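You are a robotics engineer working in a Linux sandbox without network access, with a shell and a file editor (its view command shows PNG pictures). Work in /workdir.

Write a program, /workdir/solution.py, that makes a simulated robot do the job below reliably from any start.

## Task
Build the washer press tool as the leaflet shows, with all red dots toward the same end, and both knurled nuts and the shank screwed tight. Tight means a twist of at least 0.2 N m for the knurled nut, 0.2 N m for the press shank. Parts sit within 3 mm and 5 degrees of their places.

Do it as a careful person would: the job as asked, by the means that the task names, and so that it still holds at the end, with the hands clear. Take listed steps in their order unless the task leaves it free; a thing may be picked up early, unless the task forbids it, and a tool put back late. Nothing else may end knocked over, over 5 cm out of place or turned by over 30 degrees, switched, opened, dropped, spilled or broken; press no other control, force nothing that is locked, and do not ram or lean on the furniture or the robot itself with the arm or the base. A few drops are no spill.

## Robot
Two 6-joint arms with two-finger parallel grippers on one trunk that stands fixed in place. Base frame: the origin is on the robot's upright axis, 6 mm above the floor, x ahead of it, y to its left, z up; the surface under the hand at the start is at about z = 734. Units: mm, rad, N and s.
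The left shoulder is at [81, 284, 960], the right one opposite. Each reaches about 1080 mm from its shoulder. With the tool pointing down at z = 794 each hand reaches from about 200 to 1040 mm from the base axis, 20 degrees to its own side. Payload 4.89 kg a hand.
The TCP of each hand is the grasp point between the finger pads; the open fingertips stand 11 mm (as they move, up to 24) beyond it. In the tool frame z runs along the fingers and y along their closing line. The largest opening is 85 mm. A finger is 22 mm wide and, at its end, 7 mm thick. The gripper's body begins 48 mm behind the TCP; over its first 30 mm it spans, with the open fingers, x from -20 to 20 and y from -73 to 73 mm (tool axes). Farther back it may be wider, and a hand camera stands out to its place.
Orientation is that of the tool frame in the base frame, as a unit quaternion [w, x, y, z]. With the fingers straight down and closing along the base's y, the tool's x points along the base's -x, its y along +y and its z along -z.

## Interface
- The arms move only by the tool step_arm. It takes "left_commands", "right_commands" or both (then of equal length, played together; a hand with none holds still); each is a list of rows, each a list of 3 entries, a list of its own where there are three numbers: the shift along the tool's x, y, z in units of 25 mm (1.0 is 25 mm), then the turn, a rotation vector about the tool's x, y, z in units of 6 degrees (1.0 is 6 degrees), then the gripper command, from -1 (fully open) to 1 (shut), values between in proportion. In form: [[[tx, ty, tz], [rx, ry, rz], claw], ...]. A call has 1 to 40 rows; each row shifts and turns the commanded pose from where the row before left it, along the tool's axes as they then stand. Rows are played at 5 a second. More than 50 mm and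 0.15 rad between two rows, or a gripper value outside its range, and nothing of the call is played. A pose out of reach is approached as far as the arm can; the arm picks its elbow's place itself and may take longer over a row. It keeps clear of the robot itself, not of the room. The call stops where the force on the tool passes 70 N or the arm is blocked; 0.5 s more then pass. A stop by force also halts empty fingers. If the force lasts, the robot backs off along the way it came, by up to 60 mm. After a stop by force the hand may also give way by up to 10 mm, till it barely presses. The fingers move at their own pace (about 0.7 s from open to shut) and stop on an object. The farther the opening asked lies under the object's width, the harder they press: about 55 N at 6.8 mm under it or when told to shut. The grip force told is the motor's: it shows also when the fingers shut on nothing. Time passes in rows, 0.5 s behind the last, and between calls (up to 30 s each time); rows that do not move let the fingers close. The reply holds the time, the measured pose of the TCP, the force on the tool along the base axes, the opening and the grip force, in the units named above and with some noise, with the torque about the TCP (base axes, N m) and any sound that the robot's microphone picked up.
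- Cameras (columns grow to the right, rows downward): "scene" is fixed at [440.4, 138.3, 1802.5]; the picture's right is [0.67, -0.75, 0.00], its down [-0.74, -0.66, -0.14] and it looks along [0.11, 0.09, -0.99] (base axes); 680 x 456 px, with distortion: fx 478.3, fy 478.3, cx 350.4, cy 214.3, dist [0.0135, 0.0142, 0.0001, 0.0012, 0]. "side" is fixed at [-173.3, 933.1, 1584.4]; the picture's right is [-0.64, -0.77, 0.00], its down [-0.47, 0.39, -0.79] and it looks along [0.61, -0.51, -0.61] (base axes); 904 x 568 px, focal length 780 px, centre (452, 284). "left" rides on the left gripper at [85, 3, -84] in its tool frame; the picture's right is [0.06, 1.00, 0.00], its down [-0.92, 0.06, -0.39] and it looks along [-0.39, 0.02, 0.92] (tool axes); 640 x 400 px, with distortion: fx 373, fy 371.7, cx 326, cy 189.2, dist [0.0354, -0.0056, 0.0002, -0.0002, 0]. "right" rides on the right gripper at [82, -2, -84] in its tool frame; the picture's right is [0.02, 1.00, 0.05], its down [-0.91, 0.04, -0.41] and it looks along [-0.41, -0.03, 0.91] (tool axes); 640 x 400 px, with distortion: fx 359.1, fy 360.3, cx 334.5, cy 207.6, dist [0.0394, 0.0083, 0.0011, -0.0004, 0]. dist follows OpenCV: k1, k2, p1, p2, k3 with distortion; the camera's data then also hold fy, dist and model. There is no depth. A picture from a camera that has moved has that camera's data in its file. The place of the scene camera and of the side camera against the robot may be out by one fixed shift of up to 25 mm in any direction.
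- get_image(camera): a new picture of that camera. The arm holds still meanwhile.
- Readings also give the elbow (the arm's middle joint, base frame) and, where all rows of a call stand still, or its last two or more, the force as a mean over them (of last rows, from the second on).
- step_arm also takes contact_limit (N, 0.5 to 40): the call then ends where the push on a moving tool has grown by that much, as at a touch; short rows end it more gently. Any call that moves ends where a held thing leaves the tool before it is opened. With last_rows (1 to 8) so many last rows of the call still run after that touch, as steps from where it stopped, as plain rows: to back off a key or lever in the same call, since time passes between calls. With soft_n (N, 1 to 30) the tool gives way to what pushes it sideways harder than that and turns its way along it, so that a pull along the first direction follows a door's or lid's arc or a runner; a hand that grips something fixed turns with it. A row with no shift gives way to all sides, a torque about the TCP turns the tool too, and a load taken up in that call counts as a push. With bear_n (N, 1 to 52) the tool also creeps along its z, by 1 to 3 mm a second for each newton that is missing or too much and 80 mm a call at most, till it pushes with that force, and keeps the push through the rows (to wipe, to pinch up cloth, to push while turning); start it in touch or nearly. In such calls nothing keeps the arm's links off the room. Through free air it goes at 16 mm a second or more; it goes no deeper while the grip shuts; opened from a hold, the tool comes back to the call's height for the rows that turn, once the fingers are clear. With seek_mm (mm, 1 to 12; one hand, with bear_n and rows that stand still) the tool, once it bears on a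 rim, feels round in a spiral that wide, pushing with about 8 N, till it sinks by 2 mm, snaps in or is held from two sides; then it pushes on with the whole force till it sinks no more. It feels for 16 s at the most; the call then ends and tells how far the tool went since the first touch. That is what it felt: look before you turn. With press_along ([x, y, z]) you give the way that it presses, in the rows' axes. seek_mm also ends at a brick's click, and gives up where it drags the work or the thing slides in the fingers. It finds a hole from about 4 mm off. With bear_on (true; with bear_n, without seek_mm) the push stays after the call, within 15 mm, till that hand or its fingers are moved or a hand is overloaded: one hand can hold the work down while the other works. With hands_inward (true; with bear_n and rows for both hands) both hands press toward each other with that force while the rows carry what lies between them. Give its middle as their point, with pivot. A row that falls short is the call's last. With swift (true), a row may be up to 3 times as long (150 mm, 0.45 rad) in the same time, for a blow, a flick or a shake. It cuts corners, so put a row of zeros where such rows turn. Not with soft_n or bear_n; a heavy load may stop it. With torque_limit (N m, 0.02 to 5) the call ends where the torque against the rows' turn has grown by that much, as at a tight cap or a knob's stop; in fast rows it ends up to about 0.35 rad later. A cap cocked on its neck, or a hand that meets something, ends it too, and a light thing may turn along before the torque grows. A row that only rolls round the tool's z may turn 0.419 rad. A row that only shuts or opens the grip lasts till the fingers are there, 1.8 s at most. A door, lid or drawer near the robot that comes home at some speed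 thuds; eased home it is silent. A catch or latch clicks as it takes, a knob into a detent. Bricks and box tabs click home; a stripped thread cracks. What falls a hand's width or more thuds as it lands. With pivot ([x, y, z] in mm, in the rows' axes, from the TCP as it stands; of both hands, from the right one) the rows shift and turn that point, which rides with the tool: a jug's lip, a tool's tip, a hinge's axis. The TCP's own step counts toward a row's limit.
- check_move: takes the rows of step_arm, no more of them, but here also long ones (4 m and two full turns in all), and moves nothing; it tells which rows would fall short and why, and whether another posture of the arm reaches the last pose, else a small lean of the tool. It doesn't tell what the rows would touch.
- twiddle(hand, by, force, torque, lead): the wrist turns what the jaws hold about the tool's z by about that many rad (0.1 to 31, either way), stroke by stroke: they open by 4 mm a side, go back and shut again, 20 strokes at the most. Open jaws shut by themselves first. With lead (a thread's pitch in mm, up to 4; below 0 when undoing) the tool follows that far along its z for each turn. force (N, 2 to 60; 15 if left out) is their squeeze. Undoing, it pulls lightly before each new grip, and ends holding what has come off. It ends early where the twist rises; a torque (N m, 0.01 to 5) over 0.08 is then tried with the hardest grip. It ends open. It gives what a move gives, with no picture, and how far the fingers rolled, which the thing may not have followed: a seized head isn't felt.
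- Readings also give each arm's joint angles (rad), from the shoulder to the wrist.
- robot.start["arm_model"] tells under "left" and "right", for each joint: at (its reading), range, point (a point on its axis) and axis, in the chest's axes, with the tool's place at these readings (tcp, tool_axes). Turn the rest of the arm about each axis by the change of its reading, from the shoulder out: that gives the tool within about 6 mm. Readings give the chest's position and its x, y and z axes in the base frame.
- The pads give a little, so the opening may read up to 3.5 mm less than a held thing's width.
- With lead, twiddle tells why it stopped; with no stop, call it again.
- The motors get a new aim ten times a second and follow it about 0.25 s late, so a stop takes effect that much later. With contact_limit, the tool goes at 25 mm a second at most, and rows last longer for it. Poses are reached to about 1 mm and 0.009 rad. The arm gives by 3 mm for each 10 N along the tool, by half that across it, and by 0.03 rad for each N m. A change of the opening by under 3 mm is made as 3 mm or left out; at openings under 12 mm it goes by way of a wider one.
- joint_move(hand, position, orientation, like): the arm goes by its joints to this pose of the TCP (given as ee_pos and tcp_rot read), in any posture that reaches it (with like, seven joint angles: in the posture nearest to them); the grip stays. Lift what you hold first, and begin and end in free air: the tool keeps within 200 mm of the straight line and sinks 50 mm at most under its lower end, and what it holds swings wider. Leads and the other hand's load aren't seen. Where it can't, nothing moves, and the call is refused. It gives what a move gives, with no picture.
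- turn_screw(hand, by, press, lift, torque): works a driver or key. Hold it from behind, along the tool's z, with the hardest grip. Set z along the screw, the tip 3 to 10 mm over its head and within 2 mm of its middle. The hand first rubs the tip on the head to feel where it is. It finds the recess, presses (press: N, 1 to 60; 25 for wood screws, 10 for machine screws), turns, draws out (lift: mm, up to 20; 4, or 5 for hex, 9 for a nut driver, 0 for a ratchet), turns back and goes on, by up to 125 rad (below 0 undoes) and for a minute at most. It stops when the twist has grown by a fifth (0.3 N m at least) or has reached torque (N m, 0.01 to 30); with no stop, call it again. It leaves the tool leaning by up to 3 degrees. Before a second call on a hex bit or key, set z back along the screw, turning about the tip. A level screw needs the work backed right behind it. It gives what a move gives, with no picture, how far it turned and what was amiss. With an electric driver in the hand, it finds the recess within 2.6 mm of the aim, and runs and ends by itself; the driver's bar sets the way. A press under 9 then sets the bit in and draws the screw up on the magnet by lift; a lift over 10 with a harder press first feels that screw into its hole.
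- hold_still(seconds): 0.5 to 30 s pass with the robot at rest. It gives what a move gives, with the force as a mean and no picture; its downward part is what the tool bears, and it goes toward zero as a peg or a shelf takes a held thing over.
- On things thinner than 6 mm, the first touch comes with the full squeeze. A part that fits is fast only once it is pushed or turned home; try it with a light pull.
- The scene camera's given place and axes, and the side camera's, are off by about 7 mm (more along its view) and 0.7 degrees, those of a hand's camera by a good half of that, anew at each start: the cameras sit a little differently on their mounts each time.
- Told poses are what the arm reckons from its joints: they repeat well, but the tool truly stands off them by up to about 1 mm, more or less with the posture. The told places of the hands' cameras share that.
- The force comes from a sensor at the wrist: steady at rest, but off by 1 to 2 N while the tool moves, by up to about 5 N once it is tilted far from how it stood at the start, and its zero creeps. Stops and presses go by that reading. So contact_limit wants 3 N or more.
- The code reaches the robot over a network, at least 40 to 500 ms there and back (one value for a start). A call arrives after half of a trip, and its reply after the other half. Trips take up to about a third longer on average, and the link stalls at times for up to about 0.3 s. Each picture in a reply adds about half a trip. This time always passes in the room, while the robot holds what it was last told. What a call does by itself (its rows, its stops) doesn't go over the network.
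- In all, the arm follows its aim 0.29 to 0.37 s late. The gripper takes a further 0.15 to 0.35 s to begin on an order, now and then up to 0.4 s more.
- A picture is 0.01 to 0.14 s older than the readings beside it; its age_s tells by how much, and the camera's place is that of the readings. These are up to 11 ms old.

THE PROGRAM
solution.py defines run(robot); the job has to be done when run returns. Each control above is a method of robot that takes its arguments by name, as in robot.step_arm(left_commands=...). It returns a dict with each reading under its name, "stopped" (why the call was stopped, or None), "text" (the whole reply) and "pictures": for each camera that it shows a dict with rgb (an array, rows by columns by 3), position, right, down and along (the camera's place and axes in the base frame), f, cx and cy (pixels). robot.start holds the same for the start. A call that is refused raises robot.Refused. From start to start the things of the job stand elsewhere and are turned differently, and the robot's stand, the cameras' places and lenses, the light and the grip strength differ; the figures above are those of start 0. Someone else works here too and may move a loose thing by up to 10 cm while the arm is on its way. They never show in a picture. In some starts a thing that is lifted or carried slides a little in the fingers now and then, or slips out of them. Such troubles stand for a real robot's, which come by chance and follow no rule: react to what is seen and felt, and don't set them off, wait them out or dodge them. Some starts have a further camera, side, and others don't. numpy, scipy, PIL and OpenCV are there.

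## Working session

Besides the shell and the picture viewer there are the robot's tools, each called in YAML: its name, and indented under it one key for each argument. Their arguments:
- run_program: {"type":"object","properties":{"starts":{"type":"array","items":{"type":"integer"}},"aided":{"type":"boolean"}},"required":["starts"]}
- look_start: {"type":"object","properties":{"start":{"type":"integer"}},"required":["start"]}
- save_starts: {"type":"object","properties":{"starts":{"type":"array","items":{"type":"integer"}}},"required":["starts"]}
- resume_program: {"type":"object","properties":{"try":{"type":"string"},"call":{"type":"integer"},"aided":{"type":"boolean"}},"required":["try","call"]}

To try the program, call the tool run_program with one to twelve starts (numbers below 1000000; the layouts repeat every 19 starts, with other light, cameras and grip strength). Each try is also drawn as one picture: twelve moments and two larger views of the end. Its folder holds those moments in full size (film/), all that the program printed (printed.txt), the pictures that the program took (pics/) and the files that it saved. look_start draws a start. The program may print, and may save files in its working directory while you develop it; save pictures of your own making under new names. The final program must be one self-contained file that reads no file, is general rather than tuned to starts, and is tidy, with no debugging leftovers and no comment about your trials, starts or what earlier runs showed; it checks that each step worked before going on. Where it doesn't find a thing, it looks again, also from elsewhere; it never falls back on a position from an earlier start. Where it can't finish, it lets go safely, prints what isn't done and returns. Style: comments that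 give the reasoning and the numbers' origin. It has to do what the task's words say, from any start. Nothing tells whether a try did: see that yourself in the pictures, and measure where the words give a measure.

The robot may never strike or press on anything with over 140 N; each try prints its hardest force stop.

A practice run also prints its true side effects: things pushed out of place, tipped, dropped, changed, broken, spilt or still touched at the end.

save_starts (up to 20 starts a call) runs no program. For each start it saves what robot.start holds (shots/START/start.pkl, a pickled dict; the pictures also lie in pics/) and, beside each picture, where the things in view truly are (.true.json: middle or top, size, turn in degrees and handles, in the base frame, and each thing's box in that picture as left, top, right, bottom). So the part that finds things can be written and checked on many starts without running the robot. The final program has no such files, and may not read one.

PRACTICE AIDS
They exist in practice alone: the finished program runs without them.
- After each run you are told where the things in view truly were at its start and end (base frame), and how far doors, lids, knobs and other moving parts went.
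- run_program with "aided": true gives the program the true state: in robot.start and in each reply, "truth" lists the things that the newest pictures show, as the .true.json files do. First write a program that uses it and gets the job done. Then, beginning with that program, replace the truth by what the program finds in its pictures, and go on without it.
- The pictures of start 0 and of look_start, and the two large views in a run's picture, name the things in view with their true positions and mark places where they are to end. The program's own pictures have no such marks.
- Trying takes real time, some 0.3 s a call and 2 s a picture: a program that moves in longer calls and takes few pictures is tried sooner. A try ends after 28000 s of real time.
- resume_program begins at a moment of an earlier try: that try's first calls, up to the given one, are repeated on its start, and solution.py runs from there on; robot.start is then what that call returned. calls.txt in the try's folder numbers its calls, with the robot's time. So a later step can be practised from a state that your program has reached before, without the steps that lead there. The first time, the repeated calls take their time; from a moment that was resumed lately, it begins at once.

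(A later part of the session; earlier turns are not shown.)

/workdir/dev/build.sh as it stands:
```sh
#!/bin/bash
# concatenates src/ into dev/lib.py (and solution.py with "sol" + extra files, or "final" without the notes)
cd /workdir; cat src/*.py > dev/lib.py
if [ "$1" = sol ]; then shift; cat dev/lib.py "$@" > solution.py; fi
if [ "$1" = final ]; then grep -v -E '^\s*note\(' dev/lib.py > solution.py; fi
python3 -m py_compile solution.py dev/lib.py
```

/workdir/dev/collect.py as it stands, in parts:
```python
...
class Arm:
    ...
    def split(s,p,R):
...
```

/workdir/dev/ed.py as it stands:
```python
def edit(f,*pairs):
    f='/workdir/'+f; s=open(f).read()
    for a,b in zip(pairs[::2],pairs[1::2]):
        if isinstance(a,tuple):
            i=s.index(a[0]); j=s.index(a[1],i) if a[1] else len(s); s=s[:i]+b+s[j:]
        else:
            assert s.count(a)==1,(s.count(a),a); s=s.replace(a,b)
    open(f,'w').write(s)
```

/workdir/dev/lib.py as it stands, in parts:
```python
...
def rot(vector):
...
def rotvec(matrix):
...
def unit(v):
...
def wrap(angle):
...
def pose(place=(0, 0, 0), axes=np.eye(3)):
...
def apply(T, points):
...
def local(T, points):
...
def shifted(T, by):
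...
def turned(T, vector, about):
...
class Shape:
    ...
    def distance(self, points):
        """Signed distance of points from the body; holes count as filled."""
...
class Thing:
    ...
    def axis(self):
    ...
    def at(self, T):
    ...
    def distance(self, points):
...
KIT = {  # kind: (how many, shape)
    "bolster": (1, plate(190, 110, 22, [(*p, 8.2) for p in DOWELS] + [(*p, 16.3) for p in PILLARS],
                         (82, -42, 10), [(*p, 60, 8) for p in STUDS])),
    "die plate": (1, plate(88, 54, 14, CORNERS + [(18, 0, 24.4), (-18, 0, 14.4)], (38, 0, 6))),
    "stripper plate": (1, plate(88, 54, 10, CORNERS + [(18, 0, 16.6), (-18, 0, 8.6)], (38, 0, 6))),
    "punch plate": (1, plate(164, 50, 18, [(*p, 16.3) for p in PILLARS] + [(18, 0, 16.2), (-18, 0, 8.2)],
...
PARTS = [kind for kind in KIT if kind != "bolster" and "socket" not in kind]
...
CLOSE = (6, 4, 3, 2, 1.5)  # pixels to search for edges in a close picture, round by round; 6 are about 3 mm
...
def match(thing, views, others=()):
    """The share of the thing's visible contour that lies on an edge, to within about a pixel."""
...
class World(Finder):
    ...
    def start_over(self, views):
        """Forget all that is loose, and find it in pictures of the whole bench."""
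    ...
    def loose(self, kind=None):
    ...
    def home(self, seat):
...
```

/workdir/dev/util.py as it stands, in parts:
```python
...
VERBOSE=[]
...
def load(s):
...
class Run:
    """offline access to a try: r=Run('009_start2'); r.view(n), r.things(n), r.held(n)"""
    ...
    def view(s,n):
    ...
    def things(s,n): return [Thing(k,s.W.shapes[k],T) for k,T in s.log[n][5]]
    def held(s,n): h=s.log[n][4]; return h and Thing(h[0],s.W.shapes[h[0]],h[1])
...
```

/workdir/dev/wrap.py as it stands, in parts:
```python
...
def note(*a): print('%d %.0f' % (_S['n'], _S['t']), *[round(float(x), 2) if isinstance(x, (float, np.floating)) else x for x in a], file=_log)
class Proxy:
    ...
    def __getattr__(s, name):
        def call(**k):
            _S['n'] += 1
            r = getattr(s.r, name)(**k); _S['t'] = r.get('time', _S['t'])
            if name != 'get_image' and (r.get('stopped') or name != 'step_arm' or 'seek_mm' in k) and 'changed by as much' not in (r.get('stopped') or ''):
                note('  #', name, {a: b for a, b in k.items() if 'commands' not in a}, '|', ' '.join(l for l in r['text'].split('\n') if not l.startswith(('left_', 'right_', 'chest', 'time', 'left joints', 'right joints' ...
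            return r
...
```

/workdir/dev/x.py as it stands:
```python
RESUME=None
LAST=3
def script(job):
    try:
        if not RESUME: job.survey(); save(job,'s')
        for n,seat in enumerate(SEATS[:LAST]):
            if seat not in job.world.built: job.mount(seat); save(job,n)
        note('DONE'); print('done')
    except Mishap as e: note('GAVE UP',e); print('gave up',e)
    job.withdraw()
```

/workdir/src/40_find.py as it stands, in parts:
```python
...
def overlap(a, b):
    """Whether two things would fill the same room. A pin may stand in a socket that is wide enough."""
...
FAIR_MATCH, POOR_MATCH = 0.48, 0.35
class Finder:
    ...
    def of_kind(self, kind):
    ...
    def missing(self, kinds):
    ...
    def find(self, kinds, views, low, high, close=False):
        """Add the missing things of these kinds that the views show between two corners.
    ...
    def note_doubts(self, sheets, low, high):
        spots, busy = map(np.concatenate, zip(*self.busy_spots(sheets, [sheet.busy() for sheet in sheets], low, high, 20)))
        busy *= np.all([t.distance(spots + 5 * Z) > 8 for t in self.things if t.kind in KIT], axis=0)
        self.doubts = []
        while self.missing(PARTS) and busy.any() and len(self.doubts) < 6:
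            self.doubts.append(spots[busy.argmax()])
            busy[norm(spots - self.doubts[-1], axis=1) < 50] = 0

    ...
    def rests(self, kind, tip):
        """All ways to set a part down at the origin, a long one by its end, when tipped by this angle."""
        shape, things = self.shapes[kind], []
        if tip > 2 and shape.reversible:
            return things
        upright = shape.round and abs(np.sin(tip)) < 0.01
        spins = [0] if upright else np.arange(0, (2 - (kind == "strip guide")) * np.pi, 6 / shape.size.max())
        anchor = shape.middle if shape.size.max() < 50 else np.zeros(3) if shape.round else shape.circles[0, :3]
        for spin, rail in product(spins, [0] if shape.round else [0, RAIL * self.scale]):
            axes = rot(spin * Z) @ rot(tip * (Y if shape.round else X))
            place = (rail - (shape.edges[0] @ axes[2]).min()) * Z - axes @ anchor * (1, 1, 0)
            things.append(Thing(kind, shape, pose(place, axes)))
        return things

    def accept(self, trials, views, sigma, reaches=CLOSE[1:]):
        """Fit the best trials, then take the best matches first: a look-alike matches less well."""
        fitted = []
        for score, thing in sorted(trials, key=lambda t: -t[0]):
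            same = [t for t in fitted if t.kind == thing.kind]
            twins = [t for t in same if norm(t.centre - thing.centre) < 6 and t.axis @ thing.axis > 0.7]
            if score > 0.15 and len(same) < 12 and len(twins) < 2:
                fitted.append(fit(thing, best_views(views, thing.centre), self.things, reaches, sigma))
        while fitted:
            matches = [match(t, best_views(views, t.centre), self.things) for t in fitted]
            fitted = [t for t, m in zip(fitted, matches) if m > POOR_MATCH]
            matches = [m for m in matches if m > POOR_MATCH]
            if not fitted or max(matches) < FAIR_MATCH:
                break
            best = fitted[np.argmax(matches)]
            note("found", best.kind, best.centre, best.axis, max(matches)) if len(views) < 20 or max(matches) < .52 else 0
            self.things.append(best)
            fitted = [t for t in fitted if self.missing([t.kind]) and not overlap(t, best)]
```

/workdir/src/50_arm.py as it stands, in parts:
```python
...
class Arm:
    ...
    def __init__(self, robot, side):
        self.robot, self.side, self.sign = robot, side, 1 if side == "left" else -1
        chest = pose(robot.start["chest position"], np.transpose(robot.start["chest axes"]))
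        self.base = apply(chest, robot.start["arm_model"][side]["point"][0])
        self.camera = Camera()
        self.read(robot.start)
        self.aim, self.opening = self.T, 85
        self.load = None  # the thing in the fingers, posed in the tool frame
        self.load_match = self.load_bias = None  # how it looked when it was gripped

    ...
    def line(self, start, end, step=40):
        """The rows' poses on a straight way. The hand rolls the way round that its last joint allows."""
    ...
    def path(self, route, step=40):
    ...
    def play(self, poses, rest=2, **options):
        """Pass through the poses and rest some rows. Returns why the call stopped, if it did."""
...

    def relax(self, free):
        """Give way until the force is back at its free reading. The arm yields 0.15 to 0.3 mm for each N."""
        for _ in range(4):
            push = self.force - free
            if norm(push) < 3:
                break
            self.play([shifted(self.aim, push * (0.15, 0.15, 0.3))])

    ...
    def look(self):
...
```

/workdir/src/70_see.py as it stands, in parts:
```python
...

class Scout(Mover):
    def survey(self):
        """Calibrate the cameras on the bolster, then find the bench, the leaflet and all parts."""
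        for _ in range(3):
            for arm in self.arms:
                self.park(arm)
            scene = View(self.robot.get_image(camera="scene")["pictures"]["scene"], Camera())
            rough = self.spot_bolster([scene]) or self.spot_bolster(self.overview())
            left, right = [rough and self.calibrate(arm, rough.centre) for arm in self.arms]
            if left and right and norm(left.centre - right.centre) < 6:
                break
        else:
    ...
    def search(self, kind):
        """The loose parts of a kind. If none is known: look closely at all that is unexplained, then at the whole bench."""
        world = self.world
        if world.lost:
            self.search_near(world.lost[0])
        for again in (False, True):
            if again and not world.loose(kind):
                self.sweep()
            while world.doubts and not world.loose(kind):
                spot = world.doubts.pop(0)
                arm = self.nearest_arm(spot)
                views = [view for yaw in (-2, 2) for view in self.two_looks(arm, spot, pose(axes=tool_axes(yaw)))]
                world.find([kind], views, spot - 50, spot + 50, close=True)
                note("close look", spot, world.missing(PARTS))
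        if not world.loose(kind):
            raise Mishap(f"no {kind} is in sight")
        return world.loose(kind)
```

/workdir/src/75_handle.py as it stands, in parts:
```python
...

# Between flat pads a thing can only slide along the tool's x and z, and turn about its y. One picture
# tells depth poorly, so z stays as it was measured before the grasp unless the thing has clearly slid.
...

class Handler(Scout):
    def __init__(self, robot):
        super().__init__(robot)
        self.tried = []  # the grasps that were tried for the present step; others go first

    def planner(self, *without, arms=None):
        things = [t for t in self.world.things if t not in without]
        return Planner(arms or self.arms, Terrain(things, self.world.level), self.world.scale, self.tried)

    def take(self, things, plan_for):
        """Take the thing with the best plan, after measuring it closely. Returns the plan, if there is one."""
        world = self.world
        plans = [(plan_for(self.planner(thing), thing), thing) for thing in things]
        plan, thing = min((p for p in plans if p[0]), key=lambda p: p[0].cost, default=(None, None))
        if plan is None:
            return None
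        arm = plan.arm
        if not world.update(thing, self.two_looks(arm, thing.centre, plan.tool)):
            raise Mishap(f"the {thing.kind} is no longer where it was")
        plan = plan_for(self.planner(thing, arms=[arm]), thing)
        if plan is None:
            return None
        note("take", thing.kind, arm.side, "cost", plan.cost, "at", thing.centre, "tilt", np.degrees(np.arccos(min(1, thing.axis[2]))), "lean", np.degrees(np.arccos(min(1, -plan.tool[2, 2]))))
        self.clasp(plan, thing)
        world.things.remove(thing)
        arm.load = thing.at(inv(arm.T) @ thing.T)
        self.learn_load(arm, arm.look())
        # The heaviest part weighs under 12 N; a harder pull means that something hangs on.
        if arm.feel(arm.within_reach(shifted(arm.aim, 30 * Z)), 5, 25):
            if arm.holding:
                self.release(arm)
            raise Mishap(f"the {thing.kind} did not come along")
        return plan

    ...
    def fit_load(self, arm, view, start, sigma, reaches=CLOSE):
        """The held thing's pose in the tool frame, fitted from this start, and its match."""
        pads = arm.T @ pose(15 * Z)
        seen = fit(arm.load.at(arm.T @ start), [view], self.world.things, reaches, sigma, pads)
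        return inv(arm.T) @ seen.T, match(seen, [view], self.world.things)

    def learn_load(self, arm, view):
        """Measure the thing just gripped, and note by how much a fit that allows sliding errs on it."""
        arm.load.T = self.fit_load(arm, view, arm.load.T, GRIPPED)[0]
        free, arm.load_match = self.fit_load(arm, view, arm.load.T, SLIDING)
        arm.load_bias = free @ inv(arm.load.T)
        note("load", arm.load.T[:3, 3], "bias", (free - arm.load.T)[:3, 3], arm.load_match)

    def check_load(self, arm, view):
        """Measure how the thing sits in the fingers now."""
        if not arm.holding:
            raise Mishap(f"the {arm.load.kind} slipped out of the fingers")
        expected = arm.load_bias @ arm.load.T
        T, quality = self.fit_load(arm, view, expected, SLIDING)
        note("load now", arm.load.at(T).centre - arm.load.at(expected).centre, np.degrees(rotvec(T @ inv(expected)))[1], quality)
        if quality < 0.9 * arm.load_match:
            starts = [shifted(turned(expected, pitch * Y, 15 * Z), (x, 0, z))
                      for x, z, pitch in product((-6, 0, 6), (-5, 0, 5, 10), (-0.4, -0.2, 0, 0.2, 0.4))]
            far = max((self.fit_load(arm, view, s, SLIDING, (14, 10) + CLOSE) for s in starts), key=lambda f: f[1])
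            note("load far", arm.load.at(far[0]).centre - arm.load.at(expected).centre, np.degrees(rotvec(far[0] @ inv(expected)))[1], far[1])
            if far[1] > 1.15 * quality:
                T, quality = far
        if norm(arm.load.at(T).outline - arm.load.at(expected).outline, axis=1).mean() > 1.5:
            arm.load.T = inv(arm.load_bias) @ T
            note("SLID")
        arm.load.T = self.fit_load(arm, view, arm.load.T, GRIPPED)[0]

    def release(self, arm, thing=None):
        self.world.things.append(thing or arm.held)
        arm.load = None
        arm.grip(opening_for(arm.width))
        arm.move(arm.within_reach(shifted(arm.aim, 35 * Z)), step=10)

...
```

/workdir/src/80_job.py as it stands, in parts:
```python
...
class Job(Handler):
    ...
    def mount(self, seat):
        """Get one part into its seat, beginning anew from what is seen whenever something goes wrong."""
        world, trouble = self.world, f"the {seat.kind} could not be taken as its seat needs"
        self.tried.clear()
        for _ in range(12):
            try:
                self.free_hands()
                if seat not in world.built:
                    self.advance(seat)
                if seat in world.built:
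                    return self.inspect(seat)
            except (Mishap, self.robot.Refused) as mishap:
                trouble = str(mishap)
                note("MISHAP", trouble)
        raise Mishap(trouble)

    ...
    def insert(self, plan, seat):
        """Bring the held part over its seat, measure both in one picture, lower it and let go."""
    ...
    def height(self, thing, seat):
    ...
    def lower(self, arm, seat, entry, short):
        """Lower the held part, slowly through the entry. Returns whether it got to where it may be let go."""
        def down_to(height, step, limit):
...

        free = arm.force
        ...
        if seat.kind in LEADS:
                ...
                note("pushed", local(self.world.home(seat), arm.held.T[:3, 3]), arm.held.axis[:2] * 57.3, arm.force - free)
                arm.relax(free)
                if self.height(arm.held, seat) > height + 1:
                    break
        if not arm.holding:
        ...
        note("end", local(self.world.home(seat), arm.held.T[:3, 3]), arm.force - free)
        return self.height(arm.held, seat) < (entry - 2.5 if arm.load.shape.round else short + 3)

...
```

View /workdir/dev/a.jpg

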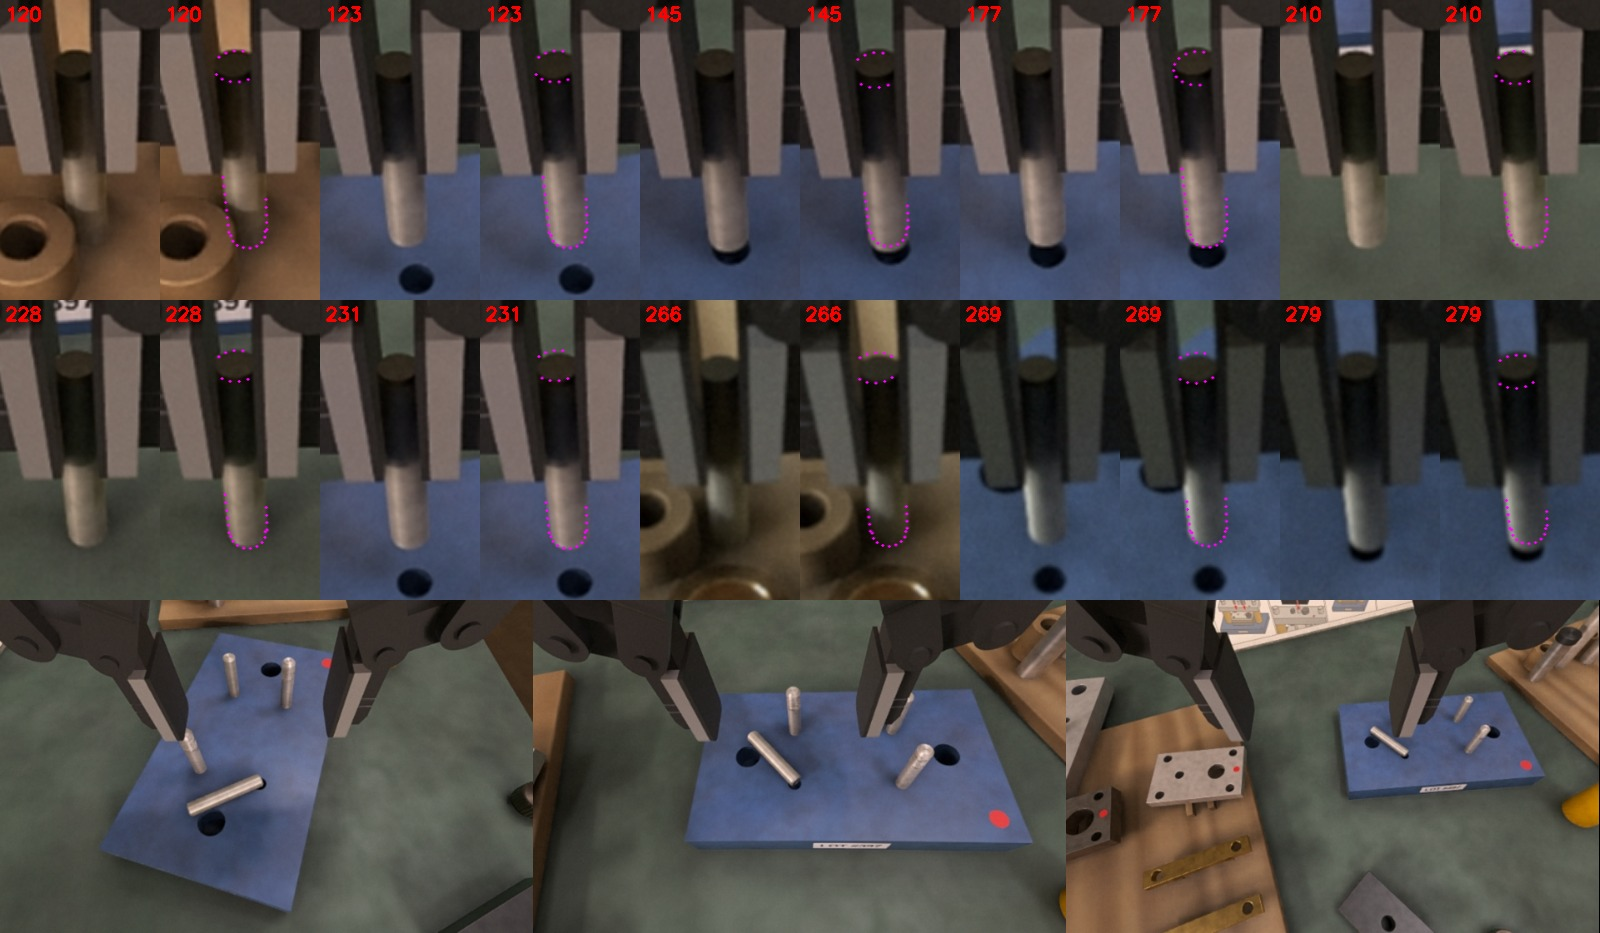

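```bash
cd /workdir
python3 - <<'E'
import sys; sys.path.insert(0,'/workdir/dev')
from ed import edit
edit('src/75_handle.py',
('# Between flat pads','class Handler'),'''# One picture tells depth poorly, so each fit of a held thing keeps one coordinate. Just gripped, it is still
# at the height that was measured before. Later it may have sagged, or swung about the closing line.
GRIPPED = np.array([2, 2, 0.02, 0.01, 0.005, 0.01])
SAGGED = np.array([0.02, 1, 3, 0.01, 0.01, 0.01])
SWUNG = np.array([1, 1, 5, 0.01, 0.2, 0.01])


''',
'''        self.learn_load(arm, arm.look())
''','''        arm.load.T, arm.load_match = self.fit_load(arm, arm.look(), arm.load.T, GRIPPED)
        arm.first_hold = arm.load.T
        note("load", arm.load.T[:3, 3], (arm.held.T - thing.T)[:3, 3] @ arm.T[:3, :3], arm.load_match)
''',
'''        pads = arm.T @ pose(15 * Z)
''','''        closing = arm.T[:3, 1]
        ahead = unit(np.cross(Z, closing))
        pads = pose(apply(arm.T, 15 * Z), np.c_[ahead, closing, np.cross(ahead, closing)])
''',
('    def learn_load','    def check_load'),'',
('        expected = arm.load_bias','    def release'),'''        T, quality = self.fit_load(arm, view, arm.first_hold, SAGGED)
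        note("load now", arm.load.at(T).centre - arm.load.at(arm.first_hold).centre, np.degrees(rotvec(T @ inv(arm.first_hold)))[1], quality)
        if quality < max(0.85 * arm.load_match, POOR_MATCH) or norm((T - arm.first_hold)[:3, 3]) > 2:
            starts = [shifted(turned(arm.first_hold, pitch * Y, 15 * Z), (x, 0, z))
                      for x, z, pitch in product((-5, 0, 5), (-5, 0, 5, 10), (-0.4, -0.2, 0, 0.2, 0.4))]
            for sigma, tries in ((SAGGED, [shifted(arm.first_hold, z * arm.T[2, :3]) for z in range(-15, 10, 3)]), (SWUNG, starts)):
                best = max((self.fit_load(arm, view, start, sigma, (10,) + CLOSE) for start in tries), key=lambda f: f[1])
                note("load far", arm.load.at(best[0]).centre - arm.load.at(arm.first_hold).centre, np.degrees(rotvec(best[0] @ inv(arm.first_hold)))[1], best[1])
                if best[1] > 1.2 * quality:  # more freedom alone gains up to 15 %
                    T, quality = best
                    note("SLID")
        arm.load.T = T

''')
edit('src/50_arm.py','self.load_match = self.load_bias = None  # how it looked when it was gripped','self.first_hold = self.load_match = None  # its pose and its match when it was gripped',
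'''    def relax(self''','''    def wiggle(self, force):
        """Push down while circling by 1.5 mm, which walks a tight pin into its hole."""
        circles = [shifted(self.aim, rot(a * Z) @ (1.5 * X)) for a in np.arange(24) * np.pi / 4]
        self.play(circles + [self.aim], bear_n=force, press_along=(-self.T[2, :3]).tolist())

    def relax(self''')
edit('src/80_job.py','''                arm.relax(free)
                if self''','''                if arm.load.shape.round and entry - 4 < self.height(arm.held, seat):
                    arm.wiggle(12)
                    note("wiggled", local(self.world.home(seat), arm.held.T[:3, 3]), arm.held.axis[:2] * 57.3, arm.force - free)
                arm.relax(free)
                if self''',
'''        self.tried.clear()
''','''        self.tried, self.sweeps_left = [], 2
''',"(entry - 2.5 if","(entry - 2 if")
edit('src/70_see.py','''class Scout(Mover):
''','''class Scout(Mover):
    sweeps_left = 0  # how often the whole bench may still be searched for the present step

''','''            if again and not world.loose(kind):
''','''            if again and self.sweeps_left and not world.loose(kind):
                self.sweeps_left -= 1
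''')
edit('src/40_find.py','anchor = shape.middle if shape.size.max() < 50 else','anchor = shape.middle if shape.size.max() < 1.9 * shape.size.min() else',
"busy *= np.all([t.distance(spots + 5 * Z) > 8 for t in self.things if t.kind in KIT], axis=0)","busy *= np.all([t.distance(spots + 10 * Z) > 9 for t in self.things if t.kind in KIT], axis=0)",
'''        while fitted:
''','''        fitted = [t for t in fitted if not any(overlap(t, known) for known in self.things if known.kind in KIT)]
        while fitted:
''')
E
dev/build.sh; cat > dev/t9.py <<'E'
from util import *
VERBOSE.append(1)
r=Run('012_start8'); J=r.job; W=r.W; fixed=[t for t in W.things if t.kind not in KIT]
for ns in ((120,123,145,177,210),(228,231),(266,269,279)):
    arm=J.arms[r.log[ns[0]][1]=='right']; arm.opening=0; arm.width=8
    for n in ns:
        W.things=r.things(n); arm.T=r.log[n][2]; v=r.view(n)
        if n==ns[0]:
            h=r.held(n); arm.load=h.at(inv(arm.T)@h.T); T0=arm.load.T; arm.load.T,arm.load_match=J.fit_load(arm,v,T0,GRIPPED); arm.first_hold=arm.load.T; print(n,(arm.load.T-T0)[:3,3],arm.load_match)
        else: J.check_load(arm,v)
W.things=r.things(311)+fixed; W.bolster=W.things[0]; spot=np.array([842.69,75.79,795.96]); t0=time.time()
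W.find(PARTS,[r.view(n) for n in r.log if 300<=n<=311],spot-230,spot+230); print(W.missing(PARTS),time.time()-t0,W.doubts)
W.built={0:[t for t in r.things(412) if t.kind=='dowel'][0]}; t0=time.time()
W.start_over([r.view(n) for n in r.log if 364<=n<=412]); print(W.missing(KIT),time.time()-t0,[t.centre for t in W.of_kind('dowel')])
E
cd dev; OMP_NUM_THREADS=1 timeout 400 python3 t9.py
```

```text
120 [-0.23  0.01  0.03] 0.3361172233049506
load now [-0.05  0.1  -0.74] 0.19659743328735851 0.4690847317599211
load now [-0.04  0.24 -1.33] 0.1577289072967653 0.47411960232866796
load now [-0.03  0.19 -0.94] 0.2386605588552032 0.4653581650118747
load now [-0.03  0.42 -0.91] 0.24435956411138796 0.45184771133726576
228 [-0.51  0.18  0.07] 0.4267653871886161
load now [ 0.07 -0.35 -0.18] 0.3725110219840841 0.457362630869464
266 [-0.12 -0.26  0.02] 0.33997224915513813
load now [0.12 0.25 0.73] 0.08487072175588477 0.4164113691903112
load now [0.02 0.02 0.6 ] -0.11023485303839912 0.42685406087896344
found dowel [860.44  86.14 774.17] [-0.86 -0.51  0.  ] 0.6294855185491002
[] 2.299142360687256 []
[] 43.190288066864014 [array([868.74,   0.67, 781.64]), array([859.98,  86.05, 775.55])]
```

```bash
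cd /workdir && python3 - <<'E'
import sys; sys.path.insert(0,'/workdir/dev')
from ed import edit
edit('src/75_handle.py',
'''        if quality < max(0.85 * arm.load_match, POOR_MATCH) or norm((T - arm.first_hold)[:3, 3]) > 2:
''','''        if quality > max(0.85 * arm.load_match, POOR_MATCH) and norm((T - arm.first_hold)[:3, 3]) < 1.6:
            T = self.fit_load(arm, view, arm.first_hold, GRIPPED)[0]
        else:
''')
edit('dev/wrap.py',"            _S['n'] += 1\n","            _S['n'] += 1\n            if _S['t'] > CAP: raise RuntimeError('time cap')\n")
E
sed -i 's/^LAST=3/LAST=19; CAP=2900/' dev/x.py; dev/build.sh sol dev/wrap.py dev/x.py
cat > dev/sum.py <<'E'
import sys,glob,re
for d in sorted(glob.glob(f'/workdir/runs/{sys.argv[1]}_*'),key=lambda d:int(d.split('start')[1])):
    out=[];tries=0;ev=[];t=0
    for l in open(d+'/log.txt'):
        m=re.match(r'(\d+) (\d+) (.*)',l)
        if not m:
            if 'Error' in l: ev.append(l.strip()[:100])
            continue
        n,t,s=m.groups()
        if s.startswith('above'): tries+=1
        elif s.startswith(('MISHAP','GAVE')): ev.append(f'<{n} '+s.replace('MISHAP ','').replace('the ','')[:60]+'>')
        elif s.startswith('SLID'): ev.append(f'SLID@{n}')
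        elif s.startswith('sweep') and '[]' not in s: ev.append(s[7:])
        elif s.startswith(('set down','pull')): ev.append(s.split(' [')[0])
        elif s.startswith('DONE'): ev.append('DONE')
        elif s.startswith('saved'):
            k=s.split()[1]
            if tries>1 or ev: out.append(f'#{k}'+(f'x{tries}' if tries>1 else '')+' '+' '.join(ev[:7])+(f' ..{len(ev)} {ev[-1]}' if len(ev)>7 else ''))
            tries=0;ev=[]; last=k if k!='end' else last
    print(d.split('/')[-1],f't={t} last={last}',' | '.join(out))
E
```

```text
(no output)
```

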